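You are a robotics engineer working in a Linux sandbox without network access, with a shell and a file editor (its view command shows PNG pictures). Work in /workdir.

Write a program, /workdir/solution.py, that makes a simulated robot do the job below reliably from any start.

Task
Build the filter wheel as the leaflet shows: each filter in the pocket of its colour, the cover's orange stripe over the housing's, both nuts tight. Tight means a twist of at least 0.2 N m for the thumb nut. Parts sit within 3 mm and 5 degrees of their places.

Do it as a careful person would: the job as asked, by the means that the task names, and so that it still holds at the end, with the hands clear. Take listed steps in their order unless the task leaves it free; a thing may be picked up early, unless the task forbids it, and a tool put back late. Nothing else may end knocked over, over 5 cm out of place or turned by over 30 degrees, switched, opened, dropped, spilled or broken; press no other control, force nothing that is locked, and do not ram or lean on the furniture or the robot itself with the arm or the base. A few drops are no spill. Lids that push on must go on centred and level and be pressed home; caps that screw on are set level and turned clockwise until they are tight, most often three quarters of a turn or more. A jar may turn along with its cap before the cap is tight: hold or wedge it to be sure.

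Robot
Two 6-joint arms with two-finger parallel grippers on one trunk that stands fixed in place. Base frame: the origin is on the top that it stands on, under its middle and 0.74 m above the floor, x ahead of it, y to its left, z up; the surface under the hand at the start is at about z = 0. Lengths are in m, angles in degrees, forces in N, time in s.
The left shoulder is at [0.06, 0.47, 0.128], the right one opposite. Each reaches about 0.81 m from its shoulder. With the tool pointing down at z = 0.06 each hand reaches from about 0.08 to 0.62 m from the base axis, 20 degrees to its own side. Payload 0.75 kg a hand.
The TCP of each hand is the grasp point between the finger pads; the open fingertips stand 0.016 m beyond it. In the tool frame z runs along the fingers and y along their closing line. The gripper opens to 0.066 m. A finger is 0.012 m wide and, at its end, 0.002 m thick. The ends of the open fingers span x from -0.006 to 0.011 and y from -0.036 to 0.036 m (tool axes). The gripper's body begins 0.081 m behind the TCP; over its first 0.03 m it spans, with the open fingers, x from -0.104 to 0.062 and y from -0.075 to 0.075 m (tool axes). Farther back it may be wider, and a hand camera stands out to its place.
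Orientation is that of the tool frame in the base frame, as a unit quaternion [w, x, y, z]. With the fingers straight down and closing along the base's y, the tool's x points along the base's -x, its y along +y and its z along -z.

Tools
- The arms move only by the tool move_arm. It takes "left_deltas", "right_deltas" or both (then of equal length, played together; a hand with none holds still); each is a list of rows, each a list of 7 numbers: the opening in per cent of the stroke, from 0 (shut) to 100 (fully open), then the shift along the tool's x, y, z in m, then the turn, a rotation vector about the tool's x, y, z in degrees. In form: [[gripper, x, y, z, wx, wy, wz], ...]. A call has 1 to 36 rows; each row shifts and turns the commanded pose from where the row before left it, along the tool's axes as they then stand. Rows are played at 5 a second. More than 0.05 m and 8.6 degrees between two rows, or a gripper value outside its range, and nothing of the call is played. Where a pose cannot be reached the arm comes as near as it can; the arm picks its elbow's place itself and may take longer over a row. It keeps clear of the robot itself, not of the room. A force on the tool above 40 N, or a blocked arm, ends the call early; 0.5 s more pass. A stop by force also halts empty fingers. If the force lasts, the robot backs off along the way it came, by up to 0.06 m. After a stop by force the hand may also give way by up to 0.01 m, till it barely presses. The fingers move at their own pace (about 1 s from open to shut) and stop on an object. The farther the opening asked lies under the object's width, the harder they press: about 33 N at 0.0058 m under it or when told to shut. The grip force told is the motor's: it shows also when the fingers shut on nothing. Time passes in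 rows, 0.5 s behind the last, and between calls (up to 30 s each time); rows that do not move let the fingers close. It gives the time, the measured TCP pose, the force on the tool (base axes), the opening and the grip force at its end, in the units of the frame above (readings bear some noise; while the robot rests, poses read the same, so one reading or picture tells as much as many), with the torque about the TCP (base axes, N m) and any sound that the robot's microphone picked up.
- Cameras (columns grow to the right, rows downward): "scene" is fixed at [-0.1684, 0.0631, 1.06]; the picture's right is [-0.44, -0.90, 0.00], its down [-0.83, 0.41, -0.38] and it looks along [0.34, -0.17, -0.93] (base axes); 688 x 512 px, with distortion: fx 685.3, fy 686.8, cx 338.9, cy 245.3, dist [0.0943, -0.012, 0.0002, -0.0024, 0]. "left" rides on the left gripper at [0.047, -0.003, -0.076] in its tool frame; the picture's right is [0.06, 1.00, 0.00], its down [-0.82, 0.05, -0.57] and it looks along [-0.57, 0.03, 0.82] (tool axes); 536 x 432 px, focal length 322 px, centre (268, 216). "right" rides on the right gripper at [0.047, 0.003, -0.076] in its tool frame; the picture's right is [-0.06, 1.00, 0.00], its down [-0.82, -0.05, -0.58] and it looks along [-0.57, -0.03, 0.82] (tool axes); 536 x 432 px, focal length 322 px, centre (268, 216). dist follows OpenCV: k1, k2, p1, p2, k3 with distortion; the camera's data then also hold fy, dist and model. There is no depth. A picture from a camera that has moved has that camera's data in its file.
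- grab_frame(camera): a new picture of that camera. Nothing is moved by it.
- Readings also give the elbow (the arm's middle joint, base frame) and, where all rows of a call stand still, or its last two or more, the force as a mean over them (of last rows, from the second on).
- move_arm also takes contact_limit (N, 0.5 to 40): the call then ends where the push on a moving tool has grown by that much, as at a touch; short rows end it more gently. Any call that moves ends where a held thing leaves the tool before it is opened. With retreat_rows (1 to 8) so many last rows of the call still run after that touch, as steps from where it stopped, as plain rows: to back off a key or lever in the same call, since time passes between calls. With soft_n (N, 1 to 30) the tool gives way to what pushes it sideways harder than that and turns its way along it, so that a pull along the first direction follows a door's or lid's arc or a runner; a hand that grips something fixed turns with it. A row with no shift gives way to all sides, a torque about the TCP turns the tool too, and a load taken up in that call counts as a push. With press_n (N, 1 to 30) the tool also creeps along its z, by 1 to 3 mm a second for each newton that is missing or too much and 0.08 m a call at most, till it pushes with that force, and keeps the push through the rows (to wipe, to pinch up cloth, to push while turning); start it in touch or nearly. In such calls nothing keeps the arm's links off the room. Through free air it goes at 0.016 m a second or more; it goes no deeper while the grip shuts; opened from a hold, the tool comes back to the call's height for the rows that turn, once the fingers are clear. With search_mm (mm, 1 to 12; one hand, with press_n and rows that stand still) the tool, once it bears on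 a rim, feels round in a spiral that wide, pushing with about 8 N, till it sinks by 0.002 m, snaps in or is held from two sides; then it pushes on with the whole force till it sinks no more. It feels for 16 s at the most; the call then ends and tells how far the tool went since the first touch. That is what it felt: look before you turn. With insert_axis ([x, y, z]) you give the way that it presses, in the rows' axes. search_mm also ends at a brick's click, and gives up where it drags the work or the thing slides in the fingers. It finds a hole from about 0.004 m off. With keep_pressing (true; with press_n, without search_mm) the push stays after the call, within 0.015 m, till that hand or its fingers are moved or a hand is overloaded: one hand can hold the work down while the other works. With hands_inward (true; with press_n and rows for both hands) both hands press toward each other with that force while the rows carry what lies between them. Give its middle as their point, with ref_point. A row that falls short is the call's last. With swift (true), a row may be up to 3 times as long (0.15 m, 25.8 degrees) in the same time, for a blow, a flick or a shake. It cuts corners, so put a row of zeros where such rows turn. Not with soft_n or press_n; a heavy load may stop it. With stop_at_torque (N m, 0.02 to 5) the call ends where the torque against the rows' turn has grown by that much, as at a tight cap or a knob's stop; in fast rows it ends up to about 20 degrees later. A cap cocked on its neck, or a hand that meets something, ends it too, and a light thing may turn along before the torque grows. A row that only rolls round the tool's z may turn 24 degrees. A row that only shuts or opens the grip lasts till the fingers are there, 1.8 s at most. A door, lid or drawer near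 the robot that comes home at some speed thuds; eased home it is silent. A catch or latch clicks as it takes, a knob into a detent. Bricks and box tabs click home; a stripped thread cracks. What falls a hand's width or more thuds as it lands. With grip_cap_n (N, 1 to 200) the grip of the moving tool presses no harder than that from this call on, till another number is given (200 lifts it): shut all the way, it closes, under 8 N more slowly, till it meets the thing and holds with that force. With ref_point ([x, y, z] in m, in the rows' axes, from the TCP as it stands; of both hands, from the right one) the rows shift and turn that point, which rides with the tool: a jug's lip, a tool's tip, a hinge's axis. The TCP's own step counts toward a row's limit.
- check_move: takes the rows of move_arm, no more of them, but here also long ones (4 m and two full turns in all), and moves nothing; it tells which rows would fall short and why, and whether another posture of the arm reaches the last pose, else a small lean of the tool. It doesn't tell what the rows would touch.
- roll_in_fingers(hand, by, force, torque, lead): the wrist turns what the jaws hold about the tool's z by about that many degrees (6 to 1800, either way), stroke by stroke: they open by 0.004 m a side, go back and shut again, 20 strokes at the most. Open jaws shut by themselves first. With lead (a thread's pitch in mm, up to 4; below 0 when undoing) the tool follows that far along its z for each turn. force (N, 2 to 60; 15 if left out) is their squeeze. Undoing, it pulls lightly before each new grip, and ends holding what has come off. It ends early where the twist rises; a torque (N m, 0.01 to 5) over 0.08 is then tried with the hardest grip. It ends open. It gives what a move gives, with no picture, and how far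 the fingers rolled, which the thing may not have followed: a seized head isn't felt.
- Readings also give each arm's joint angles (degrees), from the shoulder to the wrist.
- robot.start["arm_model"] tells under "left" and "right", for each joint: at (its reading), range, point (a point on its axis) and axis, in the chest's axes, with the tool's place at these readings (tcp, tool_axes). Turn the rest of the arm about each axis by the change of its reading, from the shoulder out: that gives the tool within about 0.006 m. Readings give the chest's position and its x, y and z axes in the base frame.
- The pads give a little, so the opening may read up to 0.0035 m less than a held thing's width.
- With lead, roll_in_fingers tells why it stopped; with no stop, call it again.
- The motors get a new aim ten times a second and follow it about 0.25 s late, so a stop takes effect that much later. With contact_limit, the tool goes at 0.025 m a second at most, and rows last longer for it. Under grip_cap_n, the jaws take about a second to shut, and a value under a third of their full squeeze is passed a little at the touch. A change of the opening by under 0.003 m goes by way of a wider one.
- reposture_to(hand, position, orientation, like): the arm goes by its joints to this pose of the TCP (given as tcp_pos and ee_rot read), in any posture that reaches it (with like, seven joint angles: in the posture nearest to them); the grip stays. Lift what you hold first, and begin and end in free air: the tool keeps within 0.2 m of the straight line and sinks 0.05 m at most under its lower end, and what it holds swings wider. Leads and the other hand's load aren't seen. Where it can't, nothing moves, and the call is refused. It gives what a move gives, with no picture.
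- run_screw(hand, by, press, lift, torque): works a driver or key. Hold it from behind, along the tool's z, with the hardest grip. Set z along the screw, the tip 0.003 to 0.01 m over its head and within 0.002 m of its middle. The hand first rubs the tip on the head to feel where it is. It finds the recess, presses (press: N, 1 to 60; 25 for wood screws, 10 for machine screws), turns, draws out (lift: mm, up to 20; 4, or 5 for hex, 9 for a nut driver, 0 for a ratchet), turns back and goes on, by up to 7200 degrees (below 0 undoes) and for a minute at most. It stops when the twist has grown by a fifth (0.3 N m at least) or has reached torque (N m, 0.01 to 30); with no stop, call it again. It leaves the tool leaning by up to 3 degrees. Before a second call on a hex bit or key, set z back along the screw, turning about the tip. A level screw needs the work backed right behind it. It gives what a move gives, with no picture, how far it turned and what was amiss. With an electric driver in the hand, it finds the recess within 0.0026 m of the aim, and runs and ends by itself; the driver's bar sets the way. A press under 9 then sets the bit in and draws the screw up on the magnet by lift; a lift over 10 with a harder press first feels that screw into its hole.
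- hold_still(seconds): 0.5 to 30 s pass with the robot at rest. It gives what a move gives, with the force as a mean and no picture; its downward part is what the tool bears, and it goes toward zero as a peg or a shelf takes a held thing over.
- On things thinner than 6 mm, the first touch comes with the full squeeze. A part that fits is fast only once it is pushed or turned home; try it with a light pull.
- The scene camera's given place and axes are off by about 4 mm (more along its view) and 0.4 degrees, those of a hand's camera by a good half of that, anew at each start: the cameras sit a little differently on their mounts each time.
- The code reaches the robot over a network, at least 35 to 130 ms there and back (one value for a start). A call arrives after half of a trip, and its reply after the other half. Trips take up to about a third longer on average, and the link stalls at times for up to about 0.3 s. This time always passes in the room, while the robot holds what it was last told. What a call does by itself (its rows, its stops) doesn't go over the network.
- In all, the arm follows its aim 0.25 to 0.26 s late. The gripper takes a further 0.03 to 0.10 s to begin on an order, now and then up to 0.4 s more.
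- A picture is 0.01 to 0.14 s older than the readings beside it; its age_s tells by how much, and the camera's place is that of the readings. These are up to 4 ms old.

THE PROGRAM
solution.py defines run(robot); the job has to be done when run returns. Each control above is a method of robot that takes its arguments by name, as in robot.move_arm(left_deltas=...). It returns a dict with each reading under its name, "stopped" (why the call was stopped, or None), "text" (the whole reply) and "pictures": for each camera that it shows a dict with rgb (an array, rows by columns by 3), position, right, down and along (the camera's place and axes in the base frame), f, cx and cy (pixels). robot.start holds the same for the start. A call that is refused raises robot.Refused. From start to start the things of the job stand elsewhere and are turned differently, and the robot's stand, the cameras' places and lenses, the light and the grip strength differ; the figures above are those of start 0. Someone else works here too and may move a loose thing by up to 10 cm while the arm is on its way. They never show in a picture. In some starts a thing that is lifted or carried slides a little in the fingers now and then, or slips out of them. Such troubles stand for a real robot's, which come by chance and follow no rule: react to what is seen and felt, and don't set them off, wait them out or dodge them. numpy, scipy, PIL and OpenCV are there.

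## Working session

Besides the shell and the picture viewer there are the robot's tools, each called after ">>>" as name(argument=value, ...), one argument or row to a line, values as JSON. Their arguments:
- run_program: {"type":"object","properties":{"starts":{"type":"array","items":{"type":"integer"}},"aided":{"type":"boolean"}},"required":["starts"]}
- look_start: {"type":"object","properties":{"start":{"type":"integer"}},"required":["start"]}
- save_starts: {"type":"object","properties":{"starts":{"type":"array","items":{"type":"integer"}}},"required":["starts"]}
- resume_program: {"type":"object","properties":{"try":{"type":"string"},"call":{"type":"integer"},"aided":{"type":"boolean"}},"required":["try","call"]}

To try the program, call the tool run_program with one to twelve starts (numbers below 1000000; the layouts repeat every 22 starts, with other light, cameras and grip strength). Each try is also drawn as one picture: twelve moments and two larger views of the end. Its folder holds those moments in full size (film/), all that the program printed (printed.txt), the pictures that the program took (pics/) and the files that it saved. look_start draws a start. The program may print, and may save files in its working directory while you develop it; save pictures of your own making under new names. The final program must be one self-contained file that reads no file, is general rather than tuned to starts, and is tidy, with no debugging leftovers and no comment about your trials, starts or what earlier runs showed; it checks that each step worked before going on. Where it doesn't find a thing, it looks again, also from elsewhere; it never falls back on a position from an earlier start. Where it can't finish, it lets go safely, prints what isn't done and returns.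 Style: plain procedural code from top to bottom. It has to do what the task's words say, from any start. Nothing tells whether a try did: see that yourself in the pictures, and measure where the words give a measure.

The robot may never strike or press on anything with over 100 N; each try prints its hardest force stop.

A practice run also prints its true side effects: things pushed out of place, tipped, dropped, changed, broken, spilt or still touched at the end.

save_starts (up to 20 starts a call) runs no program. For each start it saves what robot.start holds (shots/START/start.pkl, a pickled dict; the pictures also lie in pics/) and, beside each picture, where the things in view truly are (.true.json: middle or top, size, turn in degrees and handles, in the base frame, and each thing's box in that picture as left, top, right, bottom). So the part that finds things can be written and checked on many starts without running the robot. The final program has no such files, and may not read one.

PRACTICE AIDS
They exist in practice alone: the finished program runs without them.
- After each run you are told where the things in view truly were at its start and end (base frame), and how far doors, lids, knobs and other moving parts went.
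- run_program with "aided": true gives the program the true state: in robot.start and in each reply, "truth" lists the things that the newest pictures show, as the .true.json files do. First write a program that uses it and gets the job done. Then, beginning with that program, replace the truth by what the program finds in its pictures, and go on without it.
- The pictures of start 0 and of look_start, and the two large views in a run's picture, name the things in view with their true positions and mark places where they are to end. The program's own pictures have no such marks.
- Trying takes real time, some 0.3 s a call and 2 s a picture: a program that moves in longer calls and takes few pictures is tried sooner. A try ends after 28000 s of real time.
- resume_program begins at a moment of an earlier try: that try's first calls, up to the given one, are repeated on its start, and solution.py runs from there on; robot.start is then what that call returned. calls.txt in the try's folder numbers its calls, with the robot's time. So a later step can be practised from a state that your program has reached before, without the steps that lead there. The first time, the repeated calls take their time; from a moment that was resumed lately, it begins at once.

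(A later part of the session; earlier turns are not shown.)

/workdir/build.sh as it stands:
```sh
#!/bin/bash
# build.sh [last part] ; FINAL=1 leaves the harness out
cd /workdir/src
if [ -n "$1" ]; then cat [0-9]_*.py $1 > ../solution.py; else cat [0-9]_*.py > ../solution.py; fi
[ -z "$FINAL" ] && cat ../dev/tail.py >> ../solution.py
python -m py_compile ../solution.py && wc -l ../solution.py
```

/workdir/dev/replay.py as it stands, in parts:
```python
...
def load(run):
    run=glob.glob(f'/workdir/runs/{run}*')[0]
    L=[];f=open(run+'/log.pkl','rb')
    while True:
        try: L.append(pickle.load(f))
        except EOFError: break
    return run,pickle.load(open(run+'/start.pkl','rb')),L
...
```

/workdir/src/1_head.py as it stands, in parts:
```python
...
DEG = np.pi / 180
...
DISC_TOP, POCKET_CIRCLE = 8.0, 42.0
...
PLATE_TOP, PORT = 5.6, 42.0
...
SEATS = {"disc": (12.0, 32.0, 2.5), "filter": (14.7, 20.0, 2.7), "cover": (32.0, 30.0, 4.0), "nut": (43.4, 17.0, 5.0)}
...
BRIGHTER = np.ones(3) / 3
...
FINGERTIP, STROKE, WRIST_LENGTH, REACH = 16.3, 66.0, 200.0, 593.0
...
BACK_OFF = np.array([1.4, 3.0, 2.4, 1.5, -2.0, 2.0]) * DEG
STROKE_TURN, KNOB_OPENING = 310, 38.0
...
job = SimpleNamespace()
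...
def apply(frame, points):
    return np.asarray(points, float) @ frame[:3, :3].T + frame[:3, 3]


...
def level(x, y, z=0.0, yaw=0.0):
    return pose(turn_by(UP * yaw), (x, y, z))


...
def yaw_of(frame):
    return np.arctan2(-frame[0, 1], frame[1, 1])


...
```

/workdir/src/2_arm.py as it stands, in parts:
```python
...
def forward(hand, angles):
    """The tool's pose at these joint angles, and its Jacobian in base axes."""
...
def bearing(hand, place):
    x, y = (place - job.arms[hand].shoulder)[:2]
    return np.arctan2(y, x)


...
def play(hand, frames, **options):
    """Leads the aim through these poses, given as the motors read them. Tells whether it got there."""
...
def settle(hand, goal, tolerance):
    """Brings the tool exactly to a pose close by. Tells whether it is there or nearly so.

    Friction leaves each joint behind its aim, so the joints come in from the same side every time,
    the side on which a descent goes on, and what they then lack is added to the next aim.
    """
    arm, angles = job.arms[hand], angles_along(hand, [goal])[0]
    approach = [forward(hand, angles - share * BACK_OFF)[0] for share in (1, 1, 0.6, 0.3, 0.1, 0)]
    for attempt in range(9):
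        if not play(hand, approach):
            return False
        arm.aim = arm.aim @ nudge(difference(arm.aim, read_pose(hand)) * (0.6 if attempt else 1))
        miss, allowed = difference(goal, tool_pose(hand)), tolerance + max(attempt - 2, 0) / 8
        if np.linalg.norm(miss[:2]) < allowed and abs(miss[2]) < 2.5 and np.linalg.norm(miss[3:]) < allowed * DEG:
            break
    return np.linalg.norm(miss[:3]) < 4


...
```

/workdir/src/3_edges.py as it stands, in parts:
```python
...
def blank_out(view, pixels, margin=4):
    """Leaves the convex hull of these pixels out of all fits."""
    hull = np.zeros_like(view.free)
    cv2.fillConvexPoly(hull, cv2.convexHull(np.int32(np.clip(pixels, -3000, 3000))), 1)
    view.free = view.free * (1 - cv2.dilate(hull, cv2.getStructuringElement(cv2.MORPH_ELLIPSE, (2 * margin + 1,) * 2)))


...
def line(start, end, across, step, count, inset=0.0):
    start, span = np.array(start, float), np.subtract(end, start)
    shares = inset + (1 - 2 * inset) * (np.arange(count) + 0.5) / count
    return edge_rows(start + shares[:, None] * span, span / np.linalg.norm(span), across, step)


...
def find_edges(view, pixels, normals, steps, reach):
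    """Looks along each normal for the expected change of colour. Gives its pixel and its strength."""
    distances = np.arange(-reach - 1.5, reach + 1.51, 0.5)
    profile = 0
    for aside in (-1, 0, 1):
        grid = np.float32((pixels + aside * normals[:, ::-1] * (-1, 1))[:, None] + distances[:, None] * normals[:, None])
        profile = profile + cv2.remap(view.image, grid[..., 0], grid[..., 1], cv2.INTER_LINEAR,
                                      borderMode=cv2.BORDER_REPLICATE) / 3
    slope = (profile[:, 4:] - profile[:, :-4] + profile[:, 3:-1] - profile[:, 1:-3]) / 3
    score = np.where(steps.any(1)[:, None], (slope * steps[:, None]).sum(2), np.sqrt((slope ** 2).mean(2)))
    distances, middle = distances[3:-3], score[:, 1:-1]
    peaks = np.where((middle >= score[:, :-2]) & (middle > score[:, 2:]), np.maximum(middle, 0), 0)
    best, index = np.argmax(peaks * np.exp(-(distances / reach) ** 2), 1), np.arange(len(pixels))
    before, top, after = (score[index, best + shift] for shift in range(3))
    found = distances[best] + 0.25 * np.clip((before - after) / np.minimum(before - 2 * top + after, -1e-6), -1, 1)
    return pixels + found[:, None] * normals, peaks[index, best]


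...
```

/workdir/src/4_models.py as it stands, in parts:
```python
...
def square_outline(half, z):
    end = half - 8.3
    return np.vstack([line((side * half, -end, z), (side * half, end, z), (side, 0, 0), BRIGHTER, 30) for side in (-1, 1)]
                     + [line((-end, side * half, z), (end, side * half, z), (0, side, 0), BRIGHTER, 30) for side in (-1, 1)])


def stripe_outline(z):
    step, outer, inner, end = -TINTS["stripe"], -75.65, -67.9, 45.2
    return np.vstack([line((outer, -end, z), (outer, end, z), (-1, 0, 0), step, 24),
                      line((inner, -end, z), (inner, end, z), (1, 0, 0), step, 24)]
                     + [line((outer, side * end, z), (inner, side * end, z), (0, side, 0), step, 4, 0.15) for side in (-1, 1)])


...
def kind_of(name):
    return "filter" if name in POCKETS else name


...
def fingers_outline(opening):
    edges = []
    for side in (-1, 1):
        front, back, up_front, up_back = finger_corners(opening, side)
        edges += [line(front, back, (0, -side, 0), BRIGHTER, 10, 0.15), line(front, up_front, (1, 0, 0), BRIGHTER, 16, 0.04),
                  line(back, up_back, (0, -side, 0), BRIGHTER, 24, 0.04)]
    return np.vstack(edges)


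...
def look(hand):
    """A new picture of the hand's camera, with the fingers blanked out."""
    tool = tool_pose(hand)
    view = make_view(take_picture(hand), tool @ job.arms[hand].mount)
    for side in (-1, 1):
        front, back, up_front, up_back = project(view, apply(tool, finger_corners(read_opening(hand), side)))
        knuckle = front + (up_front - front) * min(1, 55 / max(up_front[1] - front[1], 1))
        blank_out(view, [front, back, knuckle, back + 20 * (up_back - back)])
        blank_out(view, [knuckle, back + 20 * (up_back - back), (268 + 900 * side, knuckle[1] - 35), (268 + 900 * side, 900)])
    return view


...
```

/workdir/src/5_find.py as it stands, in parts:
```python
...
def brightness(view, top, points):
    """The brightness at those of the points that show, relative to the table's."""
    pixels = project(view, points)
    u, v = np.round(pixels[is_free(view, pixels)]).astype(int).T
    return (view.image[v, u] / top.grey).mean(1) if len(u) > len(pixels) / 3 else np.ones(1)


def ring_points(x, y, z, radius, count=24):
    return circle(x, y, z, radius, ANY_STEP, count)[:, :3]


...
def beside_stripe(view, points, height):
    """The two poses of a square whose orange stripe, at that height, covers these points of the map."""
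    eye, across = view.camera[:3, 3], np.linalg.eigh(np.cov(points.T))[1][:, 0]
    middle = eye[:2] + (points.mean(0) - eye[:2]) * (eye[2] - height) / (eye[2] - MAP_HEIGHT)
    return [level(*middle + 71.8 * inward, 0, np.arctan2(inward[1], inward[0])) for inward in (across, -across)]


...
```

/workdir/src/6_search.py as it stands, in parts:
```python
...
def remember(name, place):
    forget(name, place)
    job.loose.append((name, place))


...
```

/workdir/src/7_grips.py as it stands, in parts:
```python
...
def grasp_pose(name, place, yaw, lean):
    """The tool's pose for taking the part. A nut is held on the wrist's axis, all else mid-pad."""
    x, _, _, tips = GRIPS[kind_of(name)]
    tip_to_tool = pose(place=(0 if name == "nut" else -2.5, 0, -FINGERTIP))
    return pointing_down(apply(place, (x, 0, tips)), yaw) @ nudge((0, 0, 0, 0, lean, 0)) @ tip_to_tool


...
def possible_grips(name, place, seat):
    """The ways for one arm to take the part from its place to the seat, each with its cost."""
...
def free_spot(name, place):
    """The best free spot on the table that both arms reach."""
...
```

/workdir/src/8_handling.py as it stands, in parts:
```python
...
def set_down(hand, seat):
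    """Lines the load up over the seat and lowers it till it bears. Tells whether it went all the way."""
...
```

```bash
cd /workdir; cat src/5_find.py src/6_search.py src/7_grips.py
```

```text
# ---------------------------------------------------------------- finding parts anywhere in a picture

CELL, MAP_HEIGHT = 1.5, 11.0
GROUND = np.dstack(np.mgrid[-60:600:CELL, -540:540:CELL])


def top_view(view):
    """The picture as a map of the table, in colours relative to the table's grey."""
    points = np.dstack([GROUND, np.full(GROUND.shape[:2], MAP_HEIGHT)])
    pixels, sight = np.float32(project(view, points)), points - view.camera[:3, 3]
    slant = np.hypot(sight[..., 0], sight[..., 1]) / -sight[..., 2]
    shown = (cv2.remap(view.free, pixels, None, cv2.INTER_NEAREST) > 0) & (slant < 2.6)
    image = cv2.remap(view.image, pixels, None, cv2.INTER_LINEAR, borderMode=cv2.BORDER_REPLICATE)
    samples = np.vstack([image[shown & (GROUND[..., 0] < 450)][::7], view.image[0, :1]])
    grey = np.maximum(np.median(samples[samples[:, 1] >= 0.7 * np.percentile(samples[:, 1], 90)], 0), 1)
    image = np.float32(np.where(shown[..., None], image / grey, 1))
    hue, saturation, value = cv2.split(cv2.cvtColor(image, cv2.COLOR_RGB2HSV))
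    rough = cv2.morphologyEx(value, cv2.MORPH_GRADIENT, round_kernel(3)) > 0.2
    return SimpleNamespace(shown=shown, slant=slant, grey=grey, hue=hue, saturation=saturation * (value > 0.15),
                           value=value, rough=rough)


def round_kernel(radius, hole=-1):
    steps = np.arange(-13, 14) * CELL
    distance = np.hypot(*np.meshgrid(steps, steps))
    return np.uint8((distance <= radius) & (distance > hole))


def has_hue(top, name, tolerance):
    return np.abs((top.hue - HUES[name] + 180) % 360 - 180) < tolerance


def patches(top, name, width):
    """The patches of this colour that are at least that wide, each as the cells it covers."""
    mask = np.uint8(has_hue(top, name, 11 if HUES[name] < 90 else 22) & (top.saturation > 0.27))
    for outline in cv2.findContours(mask, cv2.RETR_EXTERNAL, cv2.CHAIN_APPROX_SIMPLE)[0]:
        if cv2.contourArea(outline) * CELL ** 2 < 1500:
            cv2.drawContours(mask, [outline], 0, 1, -1)
    count, labels = cv2.connectedComponents(cv2.morphologyEx(mask, cv2.MORPH_OPEN, round_kernel(width / 2)))
    return [np.nonzero(labels == index) for index in range(1, count)]


def on_leaflet(top, place):
    """Tells a drawing from a part: it lies far back, with print all round it."""
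    distance = np.hypot(GROUND[..., 0] - place[0], GROUND[..., 1] - place[1])
    around = top.shown & (distance > 28) & (distance < 58)
    return place[0] > 430 and top.rough[around].sum() >= 0.105 * around.sum()


def brightness(view, top, points):
    """The brightness at those of the points that show, relative to the table's."""
    pixels = project(view, points)
    u, v = np.round(pixels[is_free(view, pixels)]).astype(int).T
    return (view.image[v, u] / top.grey).mean(1) if len(u) > len(pixels) / 3 else np.ones(1)


def ring_points(x, y, z, radius, count=24):
    return circle(x, y, z, radius, ANY_STEP, count)[:, :3]


def spot_knobs(view, top, name):
    """The filters of this colour, or the nuts, the likeliest first. A nut has a dark hole."""
    found = []
    for cells in patches(top, name, 10):
        place = GROUND[cells].mean(0)
        size = len(cells[0]) * CELL ** 2 / (560 + 270 * top.slant[cells].mean())
        if not 0.6 < size < 1.5 or np.median(top.saturation[cells]) < 0.35 or on_leaflet(top, place):
            continue
        if name in ("yellow", "nut"):
            middles = place + np.mgrid[-3:4:1.5, -3:4:1.5].reshape(2, -1).T
            hole = min(brightness(view, top, ring_points(x, y, 15, 1.2, 6)).mean() for x, y in middles)
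            if (hole < 0.72 * np.median(brightness(view, top, ring_points(*place, 15, 8)))) != (name == "nut"):
                continue
        found.append((abs(size - 1.05), level(*place)))
    return [place for _, place in sorted(found, key=lambda entry: entry[0])]


def spot_disc(top):
    """Searches all places and turns for the five coloured rings."""
    ring, inside = (np.float32(kernel) / kernel.sum() for kernel in (round_kernel(19, 14.5), round_kernel(11)))
    answers = {}
    for colour in POCKETS:
        strength = np.float32(np.minimum(top.saturation / 0.3, 1) * has_hue(top, colour, 18))
        answers[colour] = np.sqrt(np.maximum(cv2.filter2D(strength, -1, ring - inside), 0))
    best_score, found = 2.1, []
    for yaw in np.arange(0, 360, 4) * DEG:
        score = 0
        for colour in POCKETS:
            shift = apply(level(0, 0, 0, yaw), (*pocket_place(colour), 0))[:2] / CELL
            score = score + np.roll(answers[colour], -np.round(shift).astype(int), (0, 1))
        if score.max() > best_score:
            best_score, found = score.max(), [level(*GROUND[np.unravel_index(score.argmax(), score.shape)], 0, yaw)]
    return found


def beside_stripe(view, points, height):
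    """The two poses of a square whose orange stripe, at that height, covers these points of the map."""
    eye, across = view.camera[:3, 3], np.linalg.eigh(np.cov(points.T))[1][:, 0]
    middle = eye[:2] + (points.mean(0) - eye[:2]) * (eye[2] - height) / (eye[2] - MAP_HEIGHT)
    return [level(*middle + 71.8 * inward, 0, np.arctan2(inward[1], inward[0])) for inward in (across, -across)]


def spot_striped(view, top, name):
    """Finds the housing by the dark bore beside its stripe, and the cover by its dark port."""
    best_count, found = 0, []
    for cells in patches(top, "stripe", 3):
        points = GROUND[cells]
        if not 60 < np.linalg.norm(np.ptp(points, axis=0)) < 135 or points[:, 0].mean() > 500:
            continue
        bore = ring_points(0, 0, HOUSING_TOP, 58)
        guesses = [frame for frame in beside_stripe(view, points, HOUSING_TOP)
                   if np.percentile(brightness(view, top, apply(frame, bore)), (20, 85)) @ (2, 1) < 1.15]
        if name == "cover":
            port = ring_points(PORT, 0, 18, 14.5)
            guesses = [frame for frame in beside_stripe(view, points, PLATE_TOP)
                       if not guesses and frame[0, 3] < 500 and np.median(brightness(view, top, apply(frame, port))) < 0.45]
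        for frame in guesses:
            fitted = fit(view, frame, model_of(name), (5, 0.5, 0.3, 3), reaches=(5, 3, 2))
            if fitted.count > best_count and fitted.share > 0.4:
                best_count, found = fitted.count, [level(*fitted.pose[:2, 3], 0, yaw_of(fitted.pose))]
    return found


def spot(view, top, name):
    if name == "disc":
        return spot_disc(top)
    if name in ("housing", "cover"):
        return spot_striped(view, top, name)
    return spot_knobs(view, top, name)[:2 if name == "nut" else 1]
# ---------------------------------------------------------------- keeping track of the parts
# job.loose and job.built list the parts that lie about and those that are in place, as (name, pose).

def places_of(name):
    return [place for other, place in job.loose if other == name]


def forget(name, place):
    job.loose = [(other, where) for other, where in job.loose
                 if other != name or name == "nut" and apart(where, place) > 30]


def remember(name, place):
    forget(name, place)
    job.loose.append((name, place))


def hide_built_nuts(view):
    for name, place in job.built:
        if name == "nut":
            blank_out(view, project(view, apply(place, hull_of(name))), 8)


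def survey(view):
    """Notes all the parts that the picture shows and that are still needed."""
    hide_built_nuts(view)
    top = top_view(view)
    for name in dict.fromkeys(job.wanted):
        for place in spot(view, top, name):
            remember(name, place)


def scene_view():
    view = make_view(take_picture("scene"))
    view.camera = job.scene_shift @ view.camera
    return view


def search(name):
    """Looks for a part that isn't known: with the scene camera, then with the hands from many places."""
    if len(places_of(name)) < job.wanted.count(name):
        for hand in HANDS:
            park(hand)
        survey(scene_view())
    for height, swing in ((260, 0), (200, 35)):
        for hand in HANDS:
            for x, y, yaw in LOOKOUTS:
                if places_of(name):
                    return
                job.arms[hand].opening = STROKE
                travel(hand, pointing_down((x, y * SIDE[hand], height), (yaw - swing) * SIDE[hand] * DEG))
                survey(look(hand))
    if not places_of(name):
        raise Stuck(f"the {title_of(name)} is nowhere to be seen")


def title_of(name):
    return f"{name} filter" if name in POCKETS else name


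def best_fit(view, name, guesses, leeway):
    """The best fit of the part from any of these guesses, or None if none suits the picture."""
    model, yaws = model_of(name), (0,) if is_round(name) else (-6, -3, 0, 3, 6)
    fits = [fit(view, start, model, leeway, guess)
            for guess in guesses for start in (guess, shift_to_edges(view, guess, model, 44, yaws))]
    best = max(fits, key=lambda found: found.count * found.share)
    return best if best.share > 0.45 and best.count > 45 else None


def fit_part(view, name, guesses, leeway):
    """Like best_fit, but a small part shows its tilt poorly: it keeps that of the guess unless it plainly can't."""
    steady = best_fit(view, name, guesses, (leeway, 3, 0.4, 4)) if is_round(name) else None
    if steady and steady.share > 0.75:
        return steady
    tilted = best_fit(view, name, guesses, (leeway, leeway, 3.5, 4))
    return tilted if tilted and (not steady or tilted.share > steady.share + 0.2) else steady


def locate(hand, name, place):
    """Measures a part that should lie below the hand, though it may have been moved. Gives the fit or None."""
    view = look(hand)
    hide_built_nuts(view)
    guesses = [place]
    spotted = sorted(spot(view, top_view(view), name), key=lambda where: apart(where, place))
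    for where in spotted[:1]:
        sight = view.camera[:3, 3] - where[:3, 3]
        heights = (0, 16, 32) if name != "housing" and apart(where, housing_pose()) < 115 else (0,)
        guesses += [pose(where[:3, :3], where[:3, 3] + sight * height / sight[2]) for height in heights]
    return fit_part(view, name, guesses, 10)


def view_housing(hand, back, height, yaw):
    """Takes the open hand to where it looks at the housing from that side."""
    turn = yaw * SIDE[hand] * DEG
    place = apply(housing_pose() @ level(0, 0, 0, turn), (-back, 0, height))
    job.arms[hand].opening = STROKE
    travel(hand, pointing_down(pulled_in(hand, place, 12), turn))


def calibrate(hand):
    """Shows the housing to the hand from several sides, to learn the offsets of the arm's joints."""
    good = 0
    for back, height, yaw in CALIBRATION_VIEWS:
        for rise, swing in ((0, 0), (30, 20)):
            view_housing(hand, back, height + rise, yaw - swing)
            found = locate(hand, "housing", housing_pose())
            if found:
                learn_offsets(hand, found)
                good += 1
                break
    if good < 2:
        raise Stuck(f"the {hand} hand cannot make out the housing")


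# ---------------------------------------------------------------- choosing a grip

def hull_of(name):
    """Points round the foot and the top of a part, in its own frame."""
    x, radius, top, _ = GRIPS[kind_of(name)]
    if name == "cover":
        return np.vstack([square_outline(HOUSING_HALF, PLATE_TOP)[:, :3], ring_points(x, 0, top, radius)])
    outer = OUTER_RADIUS[kind_of(name)]
    return np.vstack([ring_points(0, 0, 0, outer, 40), ring_points(0, 0, DISC_TOP, outer, 40), ring_points(x, 0, top, radius)])


def obstacles(place):
    """Points on the edges of all that stands on the table, but for the loose part at this place."""
    housing = [square_outline(HOUSING_HALF, HOUSING_TOP)[:, :3], ring_points(0, 0, HOUSING_TOP, BORE, 60)]
    housing += [ring_points(x, y, STUD_TOP, 3, 4) for x, y in STUDS] + [ring_points(0, y, 6, 12) for y in (-90, 90)]
    points = [apply(housing_pose(), np.vstack(housing))] + [ring_points(0, 0, z, radius) for z, radius in POST]
    points += [ring_points(*arm.shoulder[:2], z, radius, 60) for arm in job.arms.values() for z, radius in ARM_FOOT]
    points += [apply(where, hull_of(name)) for name, where in job.loose + job.built if where is not place]
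    return np.vstack(points)


def room_for_hand(grasp, opening, points):
    """How far the open hand, and the camera's line of sight to the fingertips, keep from the points."""
    x, y, z = apply(inverse(grasp), points).T
    rise = np.clip(FINGERTIP - z, 0, 110)
    back = np.where(rise > 90, 108, 2 + 0.36 * rise)
    return np.max([x - 16 - 0.5 * rise, -x - back, np.abs(y) - opening / 2 - 2 - 0.45 * rise, 4 * (z - FINGERTIP)], 0).min()


def wide_opening(name):
    return 2 * GRIPS[kind_of(name)][1] + 15


def grasp_pose(name, place, yaw, lean):
    """The tool's pose for taking the part. A nut is held on the wrist's axis, all else mid-pad."""
    x, _, _, tips = GRIPS[kind_of(name)]
    tip_to_tool = pose(place=(0 if name == "nut" else -2.5, 0, -FINGERTIP))
    return pointing_down(apply(place, (x, 0, tips)), yaw) @ nudge((0, 0, 0, 0, lean, 0)) @ tip_to_tool


def turned_to(name, place, yaw):
    """The frame of a round part may be turned to the hand's yaw."""
    return place @ level(0, 0, 0, wrap(yaw - yaw_of(place))) if is_round(name) else place


def possible_grips(name, place, seat):
    """The ways for one arm to take the part from its place to the seat, each with its cost."""
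    kind, points, grips = kind_of(name), obstacles(place), []
    turns = {"filter": (0, 15, -15, 30, -30), "nut": (0, 45, -45, 90, -90, 180)}.get(kind, (0,))
    for lean in (0, 8, -8, 15, -15, 21):
        for yaw in np.arange(0, 360, 10) * DEG:
            lying = turned_to(name, place, yaw)
            grasp = grasp_pose(name, lying, yaw, lean * DEG)
            cost = 2 * abs(lean) + 4 * max(0, 12 - room_for_hand(grasp, wide_opening(name), points))
            cost += sum(20 * max(0, np.cos(yaw - failed)) ** 3 for failed in job.failed_yaws)
            if kind == "cover":
                cost += 35 * (1 + np.cos(yaw - yaw_of(place)))  # keeps the stripe in the camera's view
            for hand in HANDS:
                ways = []
                for turn in turns:
                    aimed = seat @ level(0, 0, 0, turn * DEG)
                    release = aimed @ inverse(lying) @ grasp
                    total = cost + abs(turn) / 15 + strain(hand, raised(grasp, 60)) + strain(hand, raised(release, 40))
                    ways.append(SimpleNamespace(cost=total, hand=hand, yaw=yaw, lean=lean * DEG, place=place,
                                                seat=aimed, grasp=grasp, release=release))
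                grips.append(min(ways, key=lambda way: way.cost))
    return [grip for grip in grips if grip.cost < np.inf]


def choose_grip(grips):
    """The cheapest of these grips that the arm can reach, or None. One that it can't counts against its like."""
    for _ in range(min(len(grips), 60)):
        grip = min(grips, key=lambda each: each.cost)
        if within_reach(grip.hand, grip.grasp) and within_reach(grip.hand, grip.release):
            return grip
        grips = [each for each in grips if each is not grip]
        for each in grips:
            if each.hand == grip.hand and each.place is grip.place and each.lean == grip.lean:
                each.cost += 15 * max(0, np.cos(each.yaw - grip.yaw)) ** 8
    return None


def free_spot(name, place):
    """The best free spot on the table that both arms reach."""
    points, best_room, best = obstacles(place), -np.inf, None
    for x in range(110, 400, 15):
        for y in range(-120, 121, 15):
            where = level(x, y, 0, yaw_of(place))
            above = raised(grasp_pose(name, where, 0, 0), 75)
            room = np.linalg.norm(points[:, :2] - (x, y), axis=1).min() - OUTER_RADIUS[kind_of(name)]
            room = min(room, 45) - abs(y) / 30 - x / 60 - min(100, max(strain(hand, above) for hand in HANDS) ** 2)
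            if room > best_room and apart(where, housing_pose()) > 100:
                best_room, best = room, where
    return best if best_room > 5 else None


def plan_move(name, seat, handover_cost):
    """The best grip for taking a part of this name to the seat, or else to where the other arm can fetch it."""
    places = [place for place in places_of(name) if apart(place, seat) < 30] or places_of(name)
    grips = [grip for place in places for grip in possible_grips(name, place, seat)]
    for place in places if all(grip.cost > handover_cost for grip in grips) else ():
        spot = free_spot(name, place)
        for grip in possible_grips(name, place, spot) if spot is not None else ():
            grip.cost += handover_cost
            grips.append(grip)
    return choose_grip(grips)
```

```bash
cd /workdir; cat src/8_handling.py src/9_run.py; cat dev/tail.py
```

```text
# ---------------------------------------------------------------- picking and placing
# An arm's load has the part's name, the place it was taken from, its pose in the tool frame at first
# and now, and whether the last picture showed it sitting properly in the fingers.

def holds(hand, name):
    width = 2 * GRIPS[kind_of(name)][1]
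    return width - 7 < read_opening(hand) < width + 3


def lift_clear(hand, height=60):
    shift_up(hand, height, 10)


def let_go(hand, name):
    set_opening(hand, wide_opening(name))
    job.arms[hand].load = None
    lift_clear(hand)


def approach(name, grip):
    """Brings the open hand right over the part. Gives the part's pose, or None if the grip doesn't suit it."""
    hand, place = grip.hand, grip.place
    job.arms[hand].opening = wide_opening(name) if place[2, 3] > 8 else STROKE
    job.failed_yaws.append(grip.yaw)
    if not travel(hand, raised(grip.grasp, 65)):
        return None
    found = locate(hand, name, place)
    forget(name, place)
    if not found:
        return None
    remember(name, found.pose)
    lying = turned_to(name, found.pose, grip.yaw)
    job.arms[hand].opening = wide_opening(name)
    if apart(lying, place) > 15 or abs(wrap(yaw_of(lying) - yaw_of(turned_to(name, place, grip.yaw)))) > 8 * DEG:
        job.failed_yaws = []
        return None
    if not settle(hand, raised(grasp_pose(name, lying, grip.yaw, grip.lean), 25), 1.5):
        return None
    found = fit_part(look(hand), name, [lying], 3)
    if not found:
        return None
    remember(name, found.pose)
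    return turned_to(name, found.pose, grip.yaw) if apart(found.pose, lying) < 8 else None


def pick_up(name, grip):
    """Takes the part off the table. Tells whether the hand now holds it."""
    hand, lying = grip.hand, approach(name, grip)
    if lying is None:
        return False
    grasp = grasp_pose(name, lying, grip.yaw, grip.lean)
    if settle(hand, raised(grasp, 25), 0.9):
        shift_up(hand, grasp[2, 3] - tool_pose(hand)[2, 3], contact_limit=15)
    if tool_pose(hand)[2, 3] > grasp[2, 3] + 4:
        lift_clear(hand)
        return False
    set_opening(hand, 0)
    forget(name, lying)
    held = inverse(tool_pose(hand)) @ lying
    job.arms[hand].load = SimpleNamespace(name=name, origin=lying, first_pose=held, pose=held, proper=True)
    if holds(hand, name):
        lift_clear(hand, 50)
    if not holds(hand, name):
        let_go(hand, name)
        remember(name, lying)
    return job.arms[hand].load is not None


def fit_load(view, tool, load):
    """Fits the part in the hand. A wide one may have swivelled or sunk between the pads."""
    found = fit_part(view, load.name, [tool @ load.pose], 3)
    if is_round(load.name) or found and found.share > 0.75:
        return found
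    pads = pose(place=(2.5, 0, FINGERTIP - 5))
    slips = [nudge((0, 0, sunk, 0, swivel * DEG, 0)) for swivel in range(-12, 13, 3) for sunk in (0, 3)]
    found = fit_part(view, load.name, [tool @ pads @ slip @ inverse(pads) @ load.pose for slip in slips], 3)
    return found if found and found.share > 0.6 else None


def check_load(hand):
    """Measures how the part sits in the fingers. Gives the picture, or None if the part is gone."""
    load = job.arms[hand].load
    if not holds(hand, load.name):
        return None
    view, tool = look(hand), tool_pose(hand)
    found = fit_load(view, tool, load)
    if found:
        load.pose = inverse(tool) @ found.pose
    cocked = is_round(load.name) and tilt_of(inverse(load.first_pose) @ load.pose) > 4 * DEG
    load.proper = found is not None and not cocked
    blank_out(view, project(view, apply(tool @ load.pose, hull_of(load.name))))
    return view


def disc_in(view):
    """The pose of the disc on its shaft, where it has a little play to turn."""
    disc = job.built[0][1]
    for name, place in job.built[1:]:
        blank_out(view, project(view, apply(place, hull_of(name)[40:])), 2)
    found = fit(view, disc, disc_outline, (1.0, 1.0, 0.3, 2.5), reaches=(6, 4, 3, 2))
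    if found.share < 0.6:
        found = best_fit(view, "disc", [disc], (3, 2, 0.3, 4))
    if found and found.count > 50:
        job.built[0] = "disc", found.pose
    return job.built[0][1]


def pocket_pose(disc, colour):
    """The seat of a filter, turned so that the fingers close along the circle of the pockets."""
    return disc @ level(*pocket_place(colour), SEATS["filter"][0] - SEATS["disc"][0], POCKETS[colour] * DEG)


def set_down(hand, seat):
    """Lines the load up over the seat and lowers it till it bears. Tells whether it went all the way."""
    load, on_table = job.arms[hand].load, seat[2, 3] == 0
    _, gap, slack = SEATS[kind_of(load.name)]
    travel(hand, raised(seat, gap + 20) @ inverse(load.pose), CARRY_HEIGHT + (20 if load.name == "cover" else 0))
    for attempt in range(5):
        if holds(hand, load.name):
            settle(hand, raised(seat, gap) @ inverse(load.pose), 1.2)
        view = check_load(hand)
        if view is None or not (load.proper or on_table):
            return False
        if load.name in POCKETS and not on_table:
            seat = level(*pocket_pose(disc_in(view), load.name)[:3, 3], yaw_of(seat))
        aside = level(0, 0, 0, attempt * 2 * np.pi / 3)[:2, 0] * (attempt > 1)
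        settle(hand, raised(seat, gap) @ level(*aside) @ inverse(load.pose), 0.6)
        if not holds(hand, load.name):
            return False
        shift_up(hand, seat[2, 3] - 3.5 - (tool_pose(hand) @ load.pose)[2, 3], 3, contact_limit=18)
        if check_load(hand) is None:
            return False
        reached = tool_pose(hand) @ load.pose
        if on_table or load.proper and reached[2, 3] < seat[2, 3] + slack and tilt_of(reached) < 6 * DEG:
            return True
        lift_clear(hand, gap + 20)
    return False


def sits_well(view, name, seat):
    """Looks whether the part lies on its seat. Gives its pose, or None."""
    if name in POCKETS:
        blank = SimpleNamespace(**vars(view))
        blank_out(blank, project(view, apply(seat, hull_of(name)[40:])), 2)
        seat = level(*pocket_pose(disc_in(blank), name)[:3, 3], yaw_of(seat))
        found = fit(view, seat, lambda eye: seated_filter_outline(eye, name), (2, 0.2, 0.3, 1))
    else:
        found = fit(view, seat, model_of(name), (2, 3, 0.4 if name == "nut" else 2, 3))
    miss = difference(seat, found.pose)
    good = found.share > 0.4 and found.count > 30 and np.linalg.norm(miss[:2]) < 2.5 and abs(miss[2]) < SEATS[kind_of(name)][2] + 1
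    return found.pose if good and np.linalg.norm(miss[3:]) < 4.5 * DEG else None


def confirm(hand, name, seat):
    """Makes sure of a part that was just let go, from other sides too if need be. Gives its pose, or None."""
    reached, last = sits_well(look(hand), name, seat), tool_pose(hand)
    for swing in (50, -50):
        if reached is None:
            travel(hand, pointing_down(pulled_in(hand, last[:3, 3], 12), yaw_of(last) + swing * DEG))
            reached = sits_well(look(hand), name, seat)
    return reached


def put_back(hand):
    """Returns the load, if there still is one, to the table."""
    load = job.arms[hand].load
    if holds(hand, load.name):
        spot = free_spot(load.name, load.origin) if load.origin[2, 3] > 8 else None
        spot = level(*load.origin[:2, 3], 0, yaw_of(load.origin)) if spot is None else spot
        if set_down(hand, spot):
            remember(load.name, spot)
    let_go(hand, load.name)


def install(name, seat):
    """Fetches the part and puts it on the seat, starting over where a step fails."""
    job.failed_yaws, handover_cost, patience = [], 20, 3
    for _ in range(16):
        search(name)
        grip = plan_move(name, seat, handover_cost)
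        if grip is None:
            forget(name, places_of(name)[0])
            patience -= 1
        if not patience:
            raise Stuck(f"the {title_of(name)} lies where no hand can take it")
        if grip is None or not pick_up(name, grip):
            continue
        if not set_down(grip.hand, grip.seat):
            put_back(grip.hand)
            continue
        let_go(grip.hand, name)
        reached = confirm(grip.hand, name, grip.seat) if grip.seat[2, 3] > 0 else None
        if reached is not None:
            job.built.append((name, reached))
            job.wanted.remove(name)
            return
        remember(name, grip.seat)
        job.failed_yaws, handover_cost = [], 500
    raise Stuck(f"the {title_of(name)} would not go into its place")


def strays():
    """Looks over the disc from several sides. Gives the colours of the filters that aren't in their pockets."""
    colours, hand = list(POCKETS), nearest_hand(housing_pose())
    for yaw in (-90, -30, -150, 30):
        if colours:
            view_housing(hand, 30, 100, yaw)
            view, disc = look(hand), job.built[0][1]
            colours = [colour for colour in colours if sits_well(view, colour, pocket_pose(disc, colour)) is None]
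    return colours


# ---------------------------------------------------------------- turning the disc and the nuts

def roll(hand, degrees, step, pitch, **options):
    """Turns the tool clockwise and follows a thread of that pitch. Tells whether it went all the way."""
    arm, count = job.arms[hand], int(abs(degrees) / step) + 1
    row = [100 * arm.opening / STROKE, 0, 0, pitch * degrees / count / 360 / 1000, 0, 0, degrees / count]
    job.reply = job.robot.move_arm(**{hand + "_deltas": [row] * count}, **options)
    arm.aim = read_pose(hand) if job.reply["stopped"] else arm.aim @ level(0, 0, pitch * degrees / 360, degrees * DEG)
    return not job.reply["stopped"]


def disc_askew():
    """By how many degrees the disc was last seen turned against the housing."""
    return wrap(yaw_of(job.built[0][1]) - yaw_of(housing_pose())) / DEG


def square_disc():
    """Reaches in between the filters and turns the disc by its knob to the middle of its play."""
    hand, disc = nearest_hand(housing_pose()), job.built[0][1]
    grasps = [raised(grasp_pose("disc", disc, yaw_of(disc) + turn * DEG, 0), 4) for turn in range(0, 360, 36)]
    grasp = min(grasps, key=lambda each: strain(hand, raised(each, 40)))
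    job.arms[hand].opening = KNOB_OPENING
    if travel(hand, raised(grasp, 45)) and settle(hand, raised(grasp, 22), 0.8):
        shift_up(hand, grasp[2, 3] - tool_pose(hand)[2, 3], contact_limit=15)
    if tool_pose(hand)[2, 3] < grasp[2, 3] + 4:
        set_opening(hand, 0)
        for _ in range(4):
            disc_in(look(hand))
            if abs(disc_askew()) > 0.8:
                roll(hand, disc_askew(), 1.5, 0)
        set_opening(hand, KNOB_OPENING)
    lift_clear(hand)


def regrip(hand, nut):
    """Winds the open hand back over the nut and takes hold of it again. Tells whether it has it."""
    arm, facing_out = job.arms[hand], bearing(hand, nut[:3, 3])
    grasp = grasp_pose("nut", nut, facing_out + STROKE_TURN / 2 * DEG, 0)
    back = STROKE_TURN / 2 - twist(hand, tool_pose(hand)) / DEG
    roll(hand, -back, 22, 0)
    if settle(hand, raised(grasp, 18), 1.0):
        shift_up(hand, grasp[2, 3] - tool_pose(hand)[2, 3], contact_limit=18)
    if tool_pose(hand)[2, 3] < grasp[2, 3] + 7:
        set_opening(hand, 0)
    return holds(hand, "nut")


def count_above(twists, share):
    return sum(each > share * TIGHT for each in twists)


def wrench(hand):
    """Turns on in small steps, as the fingers slip on the nut and only bite now and then. Gives the twists felt."""
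    twists = []
    while len(twists) < 24 and count_above(twists, 1.4) < 2 and twist(hand, tool_pose(hand)) > 8 * DEG - MAX_TWIST:
        roll(hand, 3, 1.5, 0)
        twists.append(job.reply[hand + "_torque"][2] - WRIST_FRICTION)
    return twists


def tighten(stud):
    """Screws the nut on this stud down, stroke by stroke. Tells whether it is down on the cover and tight."""
    hand, height, twists = nearest_hand(stud), SEATS["nut"][0], []
    job.arms[hand].opening = wide_opening("nut")
    travel(hand, raised(grasp_pose("nut", stud, bearing(hand, stud[:3, 3]) + 120 * DEG, 0), 30))
    for _ in range(18):
        if regrip(hand, level(*stud[:2, 3], max(height, COVER_NUT))):
            before = twist(hand, tool_pose(hand))
            if not roll(hand, STROKE_TURN - 30, 10, PITCH, stop_at_torque=0.15):
                twists += wrench(hand)
            height -= PITCH * (before - twist(hand, tool_pose(hand))) / (2 * np.pi)
        set_opening(hand, wide_opening("nut"))
        lift_clear(hand, 32)
        if count_above(twists, 1.4) >= 2 or len(twists) > 40 and count_above(twists, 1.15) >= 5:
            return height < COVER_NUT + 1.5
    return False


# ---------------------------------------------------------------- the job

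def prepare(robot):
    job.robot, job.reply = robot, robot.start
    job.errors, job.scene_shift = np.zeros(15), np.eye(4)
    job.doubt = np.diag(np.r_[np.tile([0.7, 0.7, 0.7, 2, 2, 2], 2) * DEG, 10, 10, 0.5 * DEG]) ** 2
    job.arms = {hand: describe_arm(robot.start, hand) for hand in HANDS}
    job.loose, job.built, job.failed_yaws = [], [], []
    job.wanted = ["housing", "disc", *POCKETS, "cover", "nut", "nut"]


def find_housing():
    for hand in HANDS:
        find_mount(hand)
    search("housing")
    place = places_of("housing")[0]
    job.errors[12:] = *place[:2, 3], yaw_of(place)
    forget("housing", place)
    job.wanted.remove("housing")
    for hand in reversed(HANDS):
        calibrate(hand)
    job.scene_shift = pose(place=housing_pose()[:3, 3] - place[:3, 3])
    job.loose = [(name, job.scene_shift @ where) for name, where in job.loose]


def fill_pockets():
    colours = list(POCKETS)
    for _ in range(3):
        for colour in colours:
            install(colour, pocket_pose(job.built[0][1], colour))
        colours = strays()
        for _ in range(3):
            if not colours and abs(disc_askew()) > 2:
                square_disc()
                colours = strays()
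        if not colours:
            return
        job.wanted = colours + job.wanted
        job.loose += [(name, place) for name, place in job.built if name in colours]
        job.built = [(name, place) for name, place in job.built if name not in colours]
    raise Stuck("the filters don't stay in their pockets")


def build():
    find_housing()
    install("disc", raised(housing_pose(), SEATS["disc"][0]))
    fill_pockets()
    install("cover", raised(housing_pose(), SEATS["cover"][0]))
    tight = []
    for x, y in STUDS:
        stud = housing_pose() @ level(x, y, SEATS["nut"][0], np.arctan2(-y, -x))
        install("nut", stud)
        tight.append(tighten(stud))
    if not all(tight):
        raise Stuck("a nut is not tight on the cover")


def withdraw():
    """Puts down whatever is still held and takes both hands away."""
    for hand in HANDS:
        if job.arms[hand].load:
            put_back(hand)
        if job.arms[hand].opening == 0:
            let_go(hand, "nut")
        park(hand)


def run(robot):
    prepare(robot)
    try:
        build()
        print("The filter wheel is built.")
    except (Stuck, robot.Refused) as trouble:
        print(f"Not finished: {trouble}. Not yet in place: {', '.join(job.wanted) or 'nothing'}.")
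    withdraw()


# ======================= development harness =======================
import pickle as _pk, os as _os, time as _time, traceback as _tb
np.set_printoptions(precision=2, suppress=True, linewidth=200)
_LOG = []
class _Proxy:
    def __init__(s, robot):
        s._r = robot; s.start = robot.start; s.Refused = robot.Refused; s.n = 0; s.last = robot.start
        s.old = []
        if robot.start['clock'] > 0:
            import glob
            run, n = open('/workdir/dev/resume.txt').read().split(); run = glob.glob(f'/workdir/runs/{run}*')[0]
            s.start = _pk.load(open(run + '/start.pkl', 'rb')); f = open(run + '/log.pkl', 'rb'); s.old = [_pk.load(f) for _ in range(int(n))]
        _pk.dump(s.start, open('start.pkl', 'wb')); s.f = open('log.pkl', 'wb'); s.t = open('trace.txt', 'w')
    def __getattr__(s, name):
        def call(**kw):
            try:
                if s.n < len(s.old):
                    assert s.old[s.n][0] == name, ('diverged', s.n, name, s.old[s.n][0])
                    r = s.old[s.n][2]
                    if isinstance(r, str): raise s.Refused(r)
                else: r = getattr(s._r, name)(**kw)
            except s.Refused as e:
                s.n += 1; _pk.dump((name, kw, str(e)), s.f); s.f.flush(); note('REFUSED', name, str(e)[:300]); raise
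            s.n += 1; _pk.dump((name, kw, r), s.f); s.f.flush()
            if 'truth' in r and r['truth']: s.truth = r['truth']
            if r.get('stopped') or name not in ('move_arm', 'grab_frame', 'check_move') or 'out of reach' in r['text'] and name != 'check_move':
                note('   >', name, r.get('stopped'), '|', ' / '.join(l for l in r['text'].split('\n') if not l.startswith(('left_', 'right_', 'chest', 'left joints', 'right joints')))[:400])
            return r
        return call
def note(*a):
    r = job.robot; print(f'[{r.n}]', *a, file=r.t, flush=True)
_fit0 = fit
DRAW = {}
def fit(view, frame, model, leeway, expected=None, reaches=(8, 5, 3, 2, 2)):
    f = _fit0(view, frame, model, leeway, expected, reaches)
    import sys
    who = sys._getframe(1).f_code.co_name
    d = difference(frame if expected is None else expected, f.pose)
    if hasattr(job, 'robot'):
        if who not in ('best_fit', '<listcomp>', 'spot_striped', 'fit_fingers'): note('  fit', who, f'n={f.count} share={f.share:.2f}', 'at', f.pose[:3, 3], f'yaw={yaw_of(f.pose)/DEG:.1f} tilt={tilt_of(f.pose)/DEG:.1f}', 'moved', d[:3], d[3:] / DEG, 'sd', np.sqrt(np.diag(f.covariance))[:3])
        if DRAW.get('on'): DRAW.setdefault('fits', []).append((job.robot.n, who, view.image, view.free.copy(), _draw_points(view, f.pose, model))); DRAW.setdefault('raw', []).append((job.robot.n, who, SimpleNamespace(**vars(view)), f.pose))
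    return f
def _draw_points(view, frame, model):
    o, px, nr = in_picture(view, frame, model)
    if len(o) == 0: return px, np.zeros(0)
    t, s = find_edges(view, px, nr, o[:, 9:], 2)
    return px, np.where(s > 2.5, np.abs(((t - px) * nr).sum(1)), -1)
_settle0 = settle
def settle(hand, goal, tolerance):
    n = job.robot.n; ok = _settle0(hand, goal, tolerance); d = difference(goal, tool_pose(hand))
    note('  settle', hand, ok, 'calls', job.robot.n - n, 'goal', goal[:3, 3], 'miss', d[:3], d[3:] / DEG)
    return ok
def _brief(a):
    if isinstance(a, np.ndarray) and a.shape == (4, 4): return f'<{a[0,3]:.1f} {a[1,3]:.1f} {a[2,3]:.1f} y{yaw_of(a)/DEG:.1f} t{tilt_of(a)/DEG:.1f}>'
    if isinstance(a, SimpleNamespace):
        if hasattr(a, 'image'): return 'view'
        if hasattr(a, 'share'): return f'fit{_brief(a.pose)} n={a.count} s={a.share:.2f}'
        if hasattr(a, 'cost'): return f'grip({a.hand} cost={a.cost:.1f} yaw={a.yaw/DEG:.0f} lean={a.lean/DEG:.0f} from={_brief(a.place)} seat={_brief(a.seat)})'
        return '..'
    if isinstance(a, list) and len(a) > 20: return f'[{len(a)} items]'
    if isinstance(a, (list, tuple)): return '[' + ' '.join(_brief(b) for b in a) + ']'
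    if isinstance(a, (float, np.floating)): return f'{a:.2f}'
    return str(a)
def _state(hand):
    arm = job.arms[hand]; t = tool_pose(hand); r = job.reply
    return f'tool{_brief(t)} op={read_opening(hand):.1f} F={r[hand+"_force"]} Tz={r[hand+"_torque"][2]}' + (f' held={arm.load.pose[:3,3]} part{_brief(t @ arm.load.pose)}' if arm.load else '')
def _wrap(name, before=False, extra=None):
    f0 = globals()[name]
    def f(*a, **k):
        if before and hasattr(job, 'arms'): note('##', name, _brief(a), f't={job.reply.get("clock")}')
        r = f0(*a, **k)
        if hasattr(job, 'arms'): note('=', name, _brief(a), '->', _brief(r), extra(*a) if extra else '')
        return r
    globals()[name] = f
for _n in ('install', 'tighten', 'put_back', 'calibrate'): _wrap(_n, True)
for _n in ('choose_grip', 'free_spot', 'confirm', 'fit_part', 'pick_up', 'set_down', 'sits_well', 'fit_fingers', 'strays', 'within_reach') :
    if _n in globals() and _n != 'spot_disc': _wrap(_n)
for _n in ('shift_up', 'check_load', 'roll', 'regrip', 'set_opening'): _wrap(_n, False, lambda h, *a: _state(h))
_wrap('survey', False, lambda *a: _brief(job.loose))
_wrap('learn_offsets', False, lambda *a: f'{_brief(housing_pose())} {job.errors[:12]/DEG}')
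_run0 = run
def run(robot):
    try: _run0(robot if type(robot).__name__ == 'Fake' else _Proxy(robot))
    except Exception: print(_tb.format_exc()); note(_tb.format_exc())
    print('calls', job.robot.n, 'clock', job.reply.get('clock'), 'cpu', round(_time.process_time(), 1))
```

```bash
cd /workdir; FINAL=1 ./build.sh; cat > dev/lint.py <<'E'
import ast, re, sys, collections
src = open('/workdir/solution.py').read()
tree = ast.parse(src)
names = collections.Counter(n.id for n in ast.walk(tree) if isinstance(n, ast.Name) and isinstance(n.ctx, ast.Load))
defs = []
for n in tree.body:
    if isinstance(n, (ast.FunctionDef, ast.ClassDef)): defs.append(n.name)
    if isinstance(n, ast.Assign):
        defs += [m.id for t in n.targets for m in ast.walk(t) if isinstance(m, ast.Name)]
print('unused globals', [d for d in defs if not names[d]])
print('duplicates', [d for d, c in collections.Counter(defs).items() if c > 1])
for f in ast.walk(tree):
    if isinstance(f, ast.FunctionDef):
        st = {m.id for m in ast.walk(f) if isinstance(m, ast.Name) and isinstance(m.ctx, ast.Store)} | {a.arg for a in f.args.args}
        ld = {m.id for m in ast.walk(f) if isinstance(m, ast.Name) and isinstance(m.ctx, ast.Load)}
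        if st - ld - {'_'}: print('unused locals', f.name, st - ld - {'_'})
        sh = st & set(defs)
        if sh: print('shadows', f.name, sh)
lines = src.split('\n')
for i, l in enumerate(lines):
    if len(l) > 120: print('long', i + 1, len(l))
    if l != l.rstrip(): print('trailing', i + 1)
    if l.startswith('# ---') and (lines[i-1] or lines[i-2] or not lines[i-3]): print('spacing', i + 1, l)
E
python dev/lint.py; ls runs | tail -3; df -h /workdir | tail -1
```

```text
1425 ../solution.py
unused globals ['run']
duplicates []
shadows settle {'approach'}
shadows plan_move {'spot'}
shadows put_back {'spot'}
unused locals regrip {'arm'}
long 467 121
long 536 122
long 537 125
long 544 127
long 638 125
long 684 126
long 825 124
spacing 839 # ---------------------------------------------------------------- keeping track of the parts
long 961 127
long 979 124
long 1210 131
028_start2217
028_start2218
028_start2219
/dev/vda        252G  8.5G   73G  11% /
```

```bash
cd /workdir; cp -r src src_bak028; python - <<'E'
import re
def sub(path, old, new):
    s = open(path).read(); assert s.count(old) == 1, (path, old, s.count(old)); open(path, 'w').write(s.replace(old, new))
sub('src/2_arm.py', "    approach = [forward(hand, angles - share * BACK_OFF)[0] for share in (1, 1, 0.6, 0.3, 0.1, 0)]", "    run_up = [forward(hand, angles - share * BACK_OFF)[0] for share in (1, 1, 0.6, 0.3, 0.1, 0)]")
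sub('src/2_arm.py', "if not play(hand, approach):", "if not play(hand, run_up):")
sub('src/7_grips.py', """        spot = free_spot(name, place)
        for grip in possible_grips(name, place, spot) if spot is not None else ():""", """        halfway = free_spot(name, place)
        for grip in possible_grips(name, place, halfway) if halfway is not None else ():""")
sub('src/8_handling.py', """        spot = free_spot(load.name, load.origin) if load.origin[2, 3] > 8 else None
        spot = level(*load.origin[:2, 3], 0, yaw_of(load.origin)) if spot is None else spot
        if set_down(hand, spot):
            remember(load.name, spot)""", """        place = free_spot(load.name, load.origin) if load.origin[2, 3] > 8 else None
        place = level(*load.origin[:2, 3], 0, yaw_of(load.origin)) if place is None else place
        if set_down(hand, place):
            remember(load.name, place)""")
sub('src/8_handling.py', """    arm, facing_out = job.arms[hand], bearing(hand, nut[:3, 3])
    grasp = grasp_pose("nut", nut, facing_out + STROKE_TURN / 2 * DEG, 0)""", """    grasp = grasp_pose("nut", nut, bearing(hand, nut[:3, 3]) + STROKE_TURN / 2 * DEG, 0)""")
sub('src/3_edges.py', """        grid = np.float32((pixels + aside * normals[:, ::-1] * (-1, 1))[:, None] + distances[:, None] * normals[:, None])
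""", """        starts = pixels + aside * normals[:, ::-1] * (-1, 1)
        grid = np.float32(starts[:, None] + distances[:, None] * normals[:, None])
""")
sub('src/4_models.py', """    return np.vstack([line((side * half, -end, z), (side * half, end, z), (side, 0, 0), BRIGHTER, 30) for side in (-1, 1)]
                     + [line((-end, side * half, z), (end, side * half, z), (0, side, 0), BRIGHTER, 30) for side in (-1, 1)])
""", """    sides = [line((side * half, -end, z), (side * half, end, z), (side, 0, 0), BRIGHTER, 30) for side in (-1, 1)]
    sides += [line((-end, side * half, z), (end, side * half, z), (0, side, 0), BRIGHTER, 30) for side in (-1, 1)]
    return np.vstack(sides)
""")
sub('src/4_models.py', """    return np.vstack([line((outer, -end, z), (outer, end, z), (-1, 0, 0), step, 24),
                      line((inner, -end, z), (inner, end, z), (1, 0, 0), step, 24)]
                     + [line((outer, side * end, z), (inner, side * end, z), (0, side, 0), step, 4, 0.15) for side in (-1, 1)])
""", """    ends = [line((outer, side * end, z), (inner, side * end, z), (0, side, 0), step, 4, 0.15) for side in (-1, 1)]
    return np.vstack([line((outer, -end, z), (outer, end, z), (-1, 0, 0), step, 24),
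                      line((inner, -end, z), (inner, end, z), (1, 0, 0), step, 24), *ends])
""")
sub('src/4_models.py', """        edges += [line(front, back, (0, -side, 0), BRIGHTER, 10, 0.15), line(front, up_front, (1, 0, 0), BRIGHTER, 16, 0.04),
""", """        edges += [line(front, back, (0, -side, 0), BRIGHTER, 10, 0.15),
                  line(front, up_front, (1, 0, 0), BRIGHTER, 16, 0.04),
""")
sub('src/4_models.py', """        blank_out(view, [front, back, knuckle, back + 20 * (up_back - back)])
        blank_out(view, [knuckle, back + 20 * (up_back - back), (268 + 900 * side, knuckle[1] - 35), (268 + 900 * side, 900)])
""", """        root, outside = back + 20 * (up_back - back), 268 + 900 * side
        blank_out(view, [front, back, knuckle, root])
        blank_out(view, [knuckle, root, (outside, knuckle[1] - 35), (outside, 900)])
""")
sub('src/5_find.py', """            guesses = [frame for frame in beside_stripe(view, points, PLATE_TOP)
                       if not guesses and frame[0, 3] < 500 and np.median(brightness(view, top, apply(frame, port))) < 0.45]
""", """            guesses = [frame for frame in beside_stripe(view, points, PLATE_TOP) if not guesses and frame[0, 3] < 500
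                       and np.median(brightness(view, top, apply(frame, port))) < 0.45]
""")
sub('src/7_grips.py', """    return np.vstack([ring_points(0, 0, 0, outer, 40), ring_points(0, 0, DISC_TOP, outer, 40), ring_points(x, 0, top, radius)])
""", """    foot = [ring_points(0, 0, z, outer, 40) for z in (0, DISC_TOP)]
    return np.vstack([*foot, ring_points(x, 0, top, radius)])
""")
sub('src/7_grips.py', """    return np.max([x - 16 - 0.5 * rise, -x - back, np.abs(y) - opening / 2 - 2 - 0.45 * rise, 4 * (z - FINGERTIP)], 0).min()
""", """    gaps = [x - 16 - 0.5 * rise, -x - back, np.abs(y) - opening / 2 - 2 - 0.45 * rise, 4 * (z - FINGERTIP)]
    return np.max(gaps, 0).min()
""")
sub('src/8_handling.py', """    good = found.share > 0.4 and found.count > 30 and np.linalg.norm(miss[:2]) < 2.5 and abs(miss[2]) < SEATS[kind_of(name)][2] + 1
    return found.pose if good and np.linalg.norm(miss[3:]) < 4.5 * DEG else None
""", """    seen = found.share > 0.4 and found.count > 30
    near = np.linalg.norm(miss[:2]) < 2.5 and abs(miss[2]) < SEATS[kind_of(name)][2] + 1
    return found.pose if seen and near and np.linalg.norm(miss[3:]) < 4.5 * DEG else None
""")
open('src/5_find.py', 'a').write('\n\n')
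E
FINAL=1 ./build.sh; python dev/lint.py
```

```text
1433 ../solution.py
unused globals ['run']
duplicates []
```

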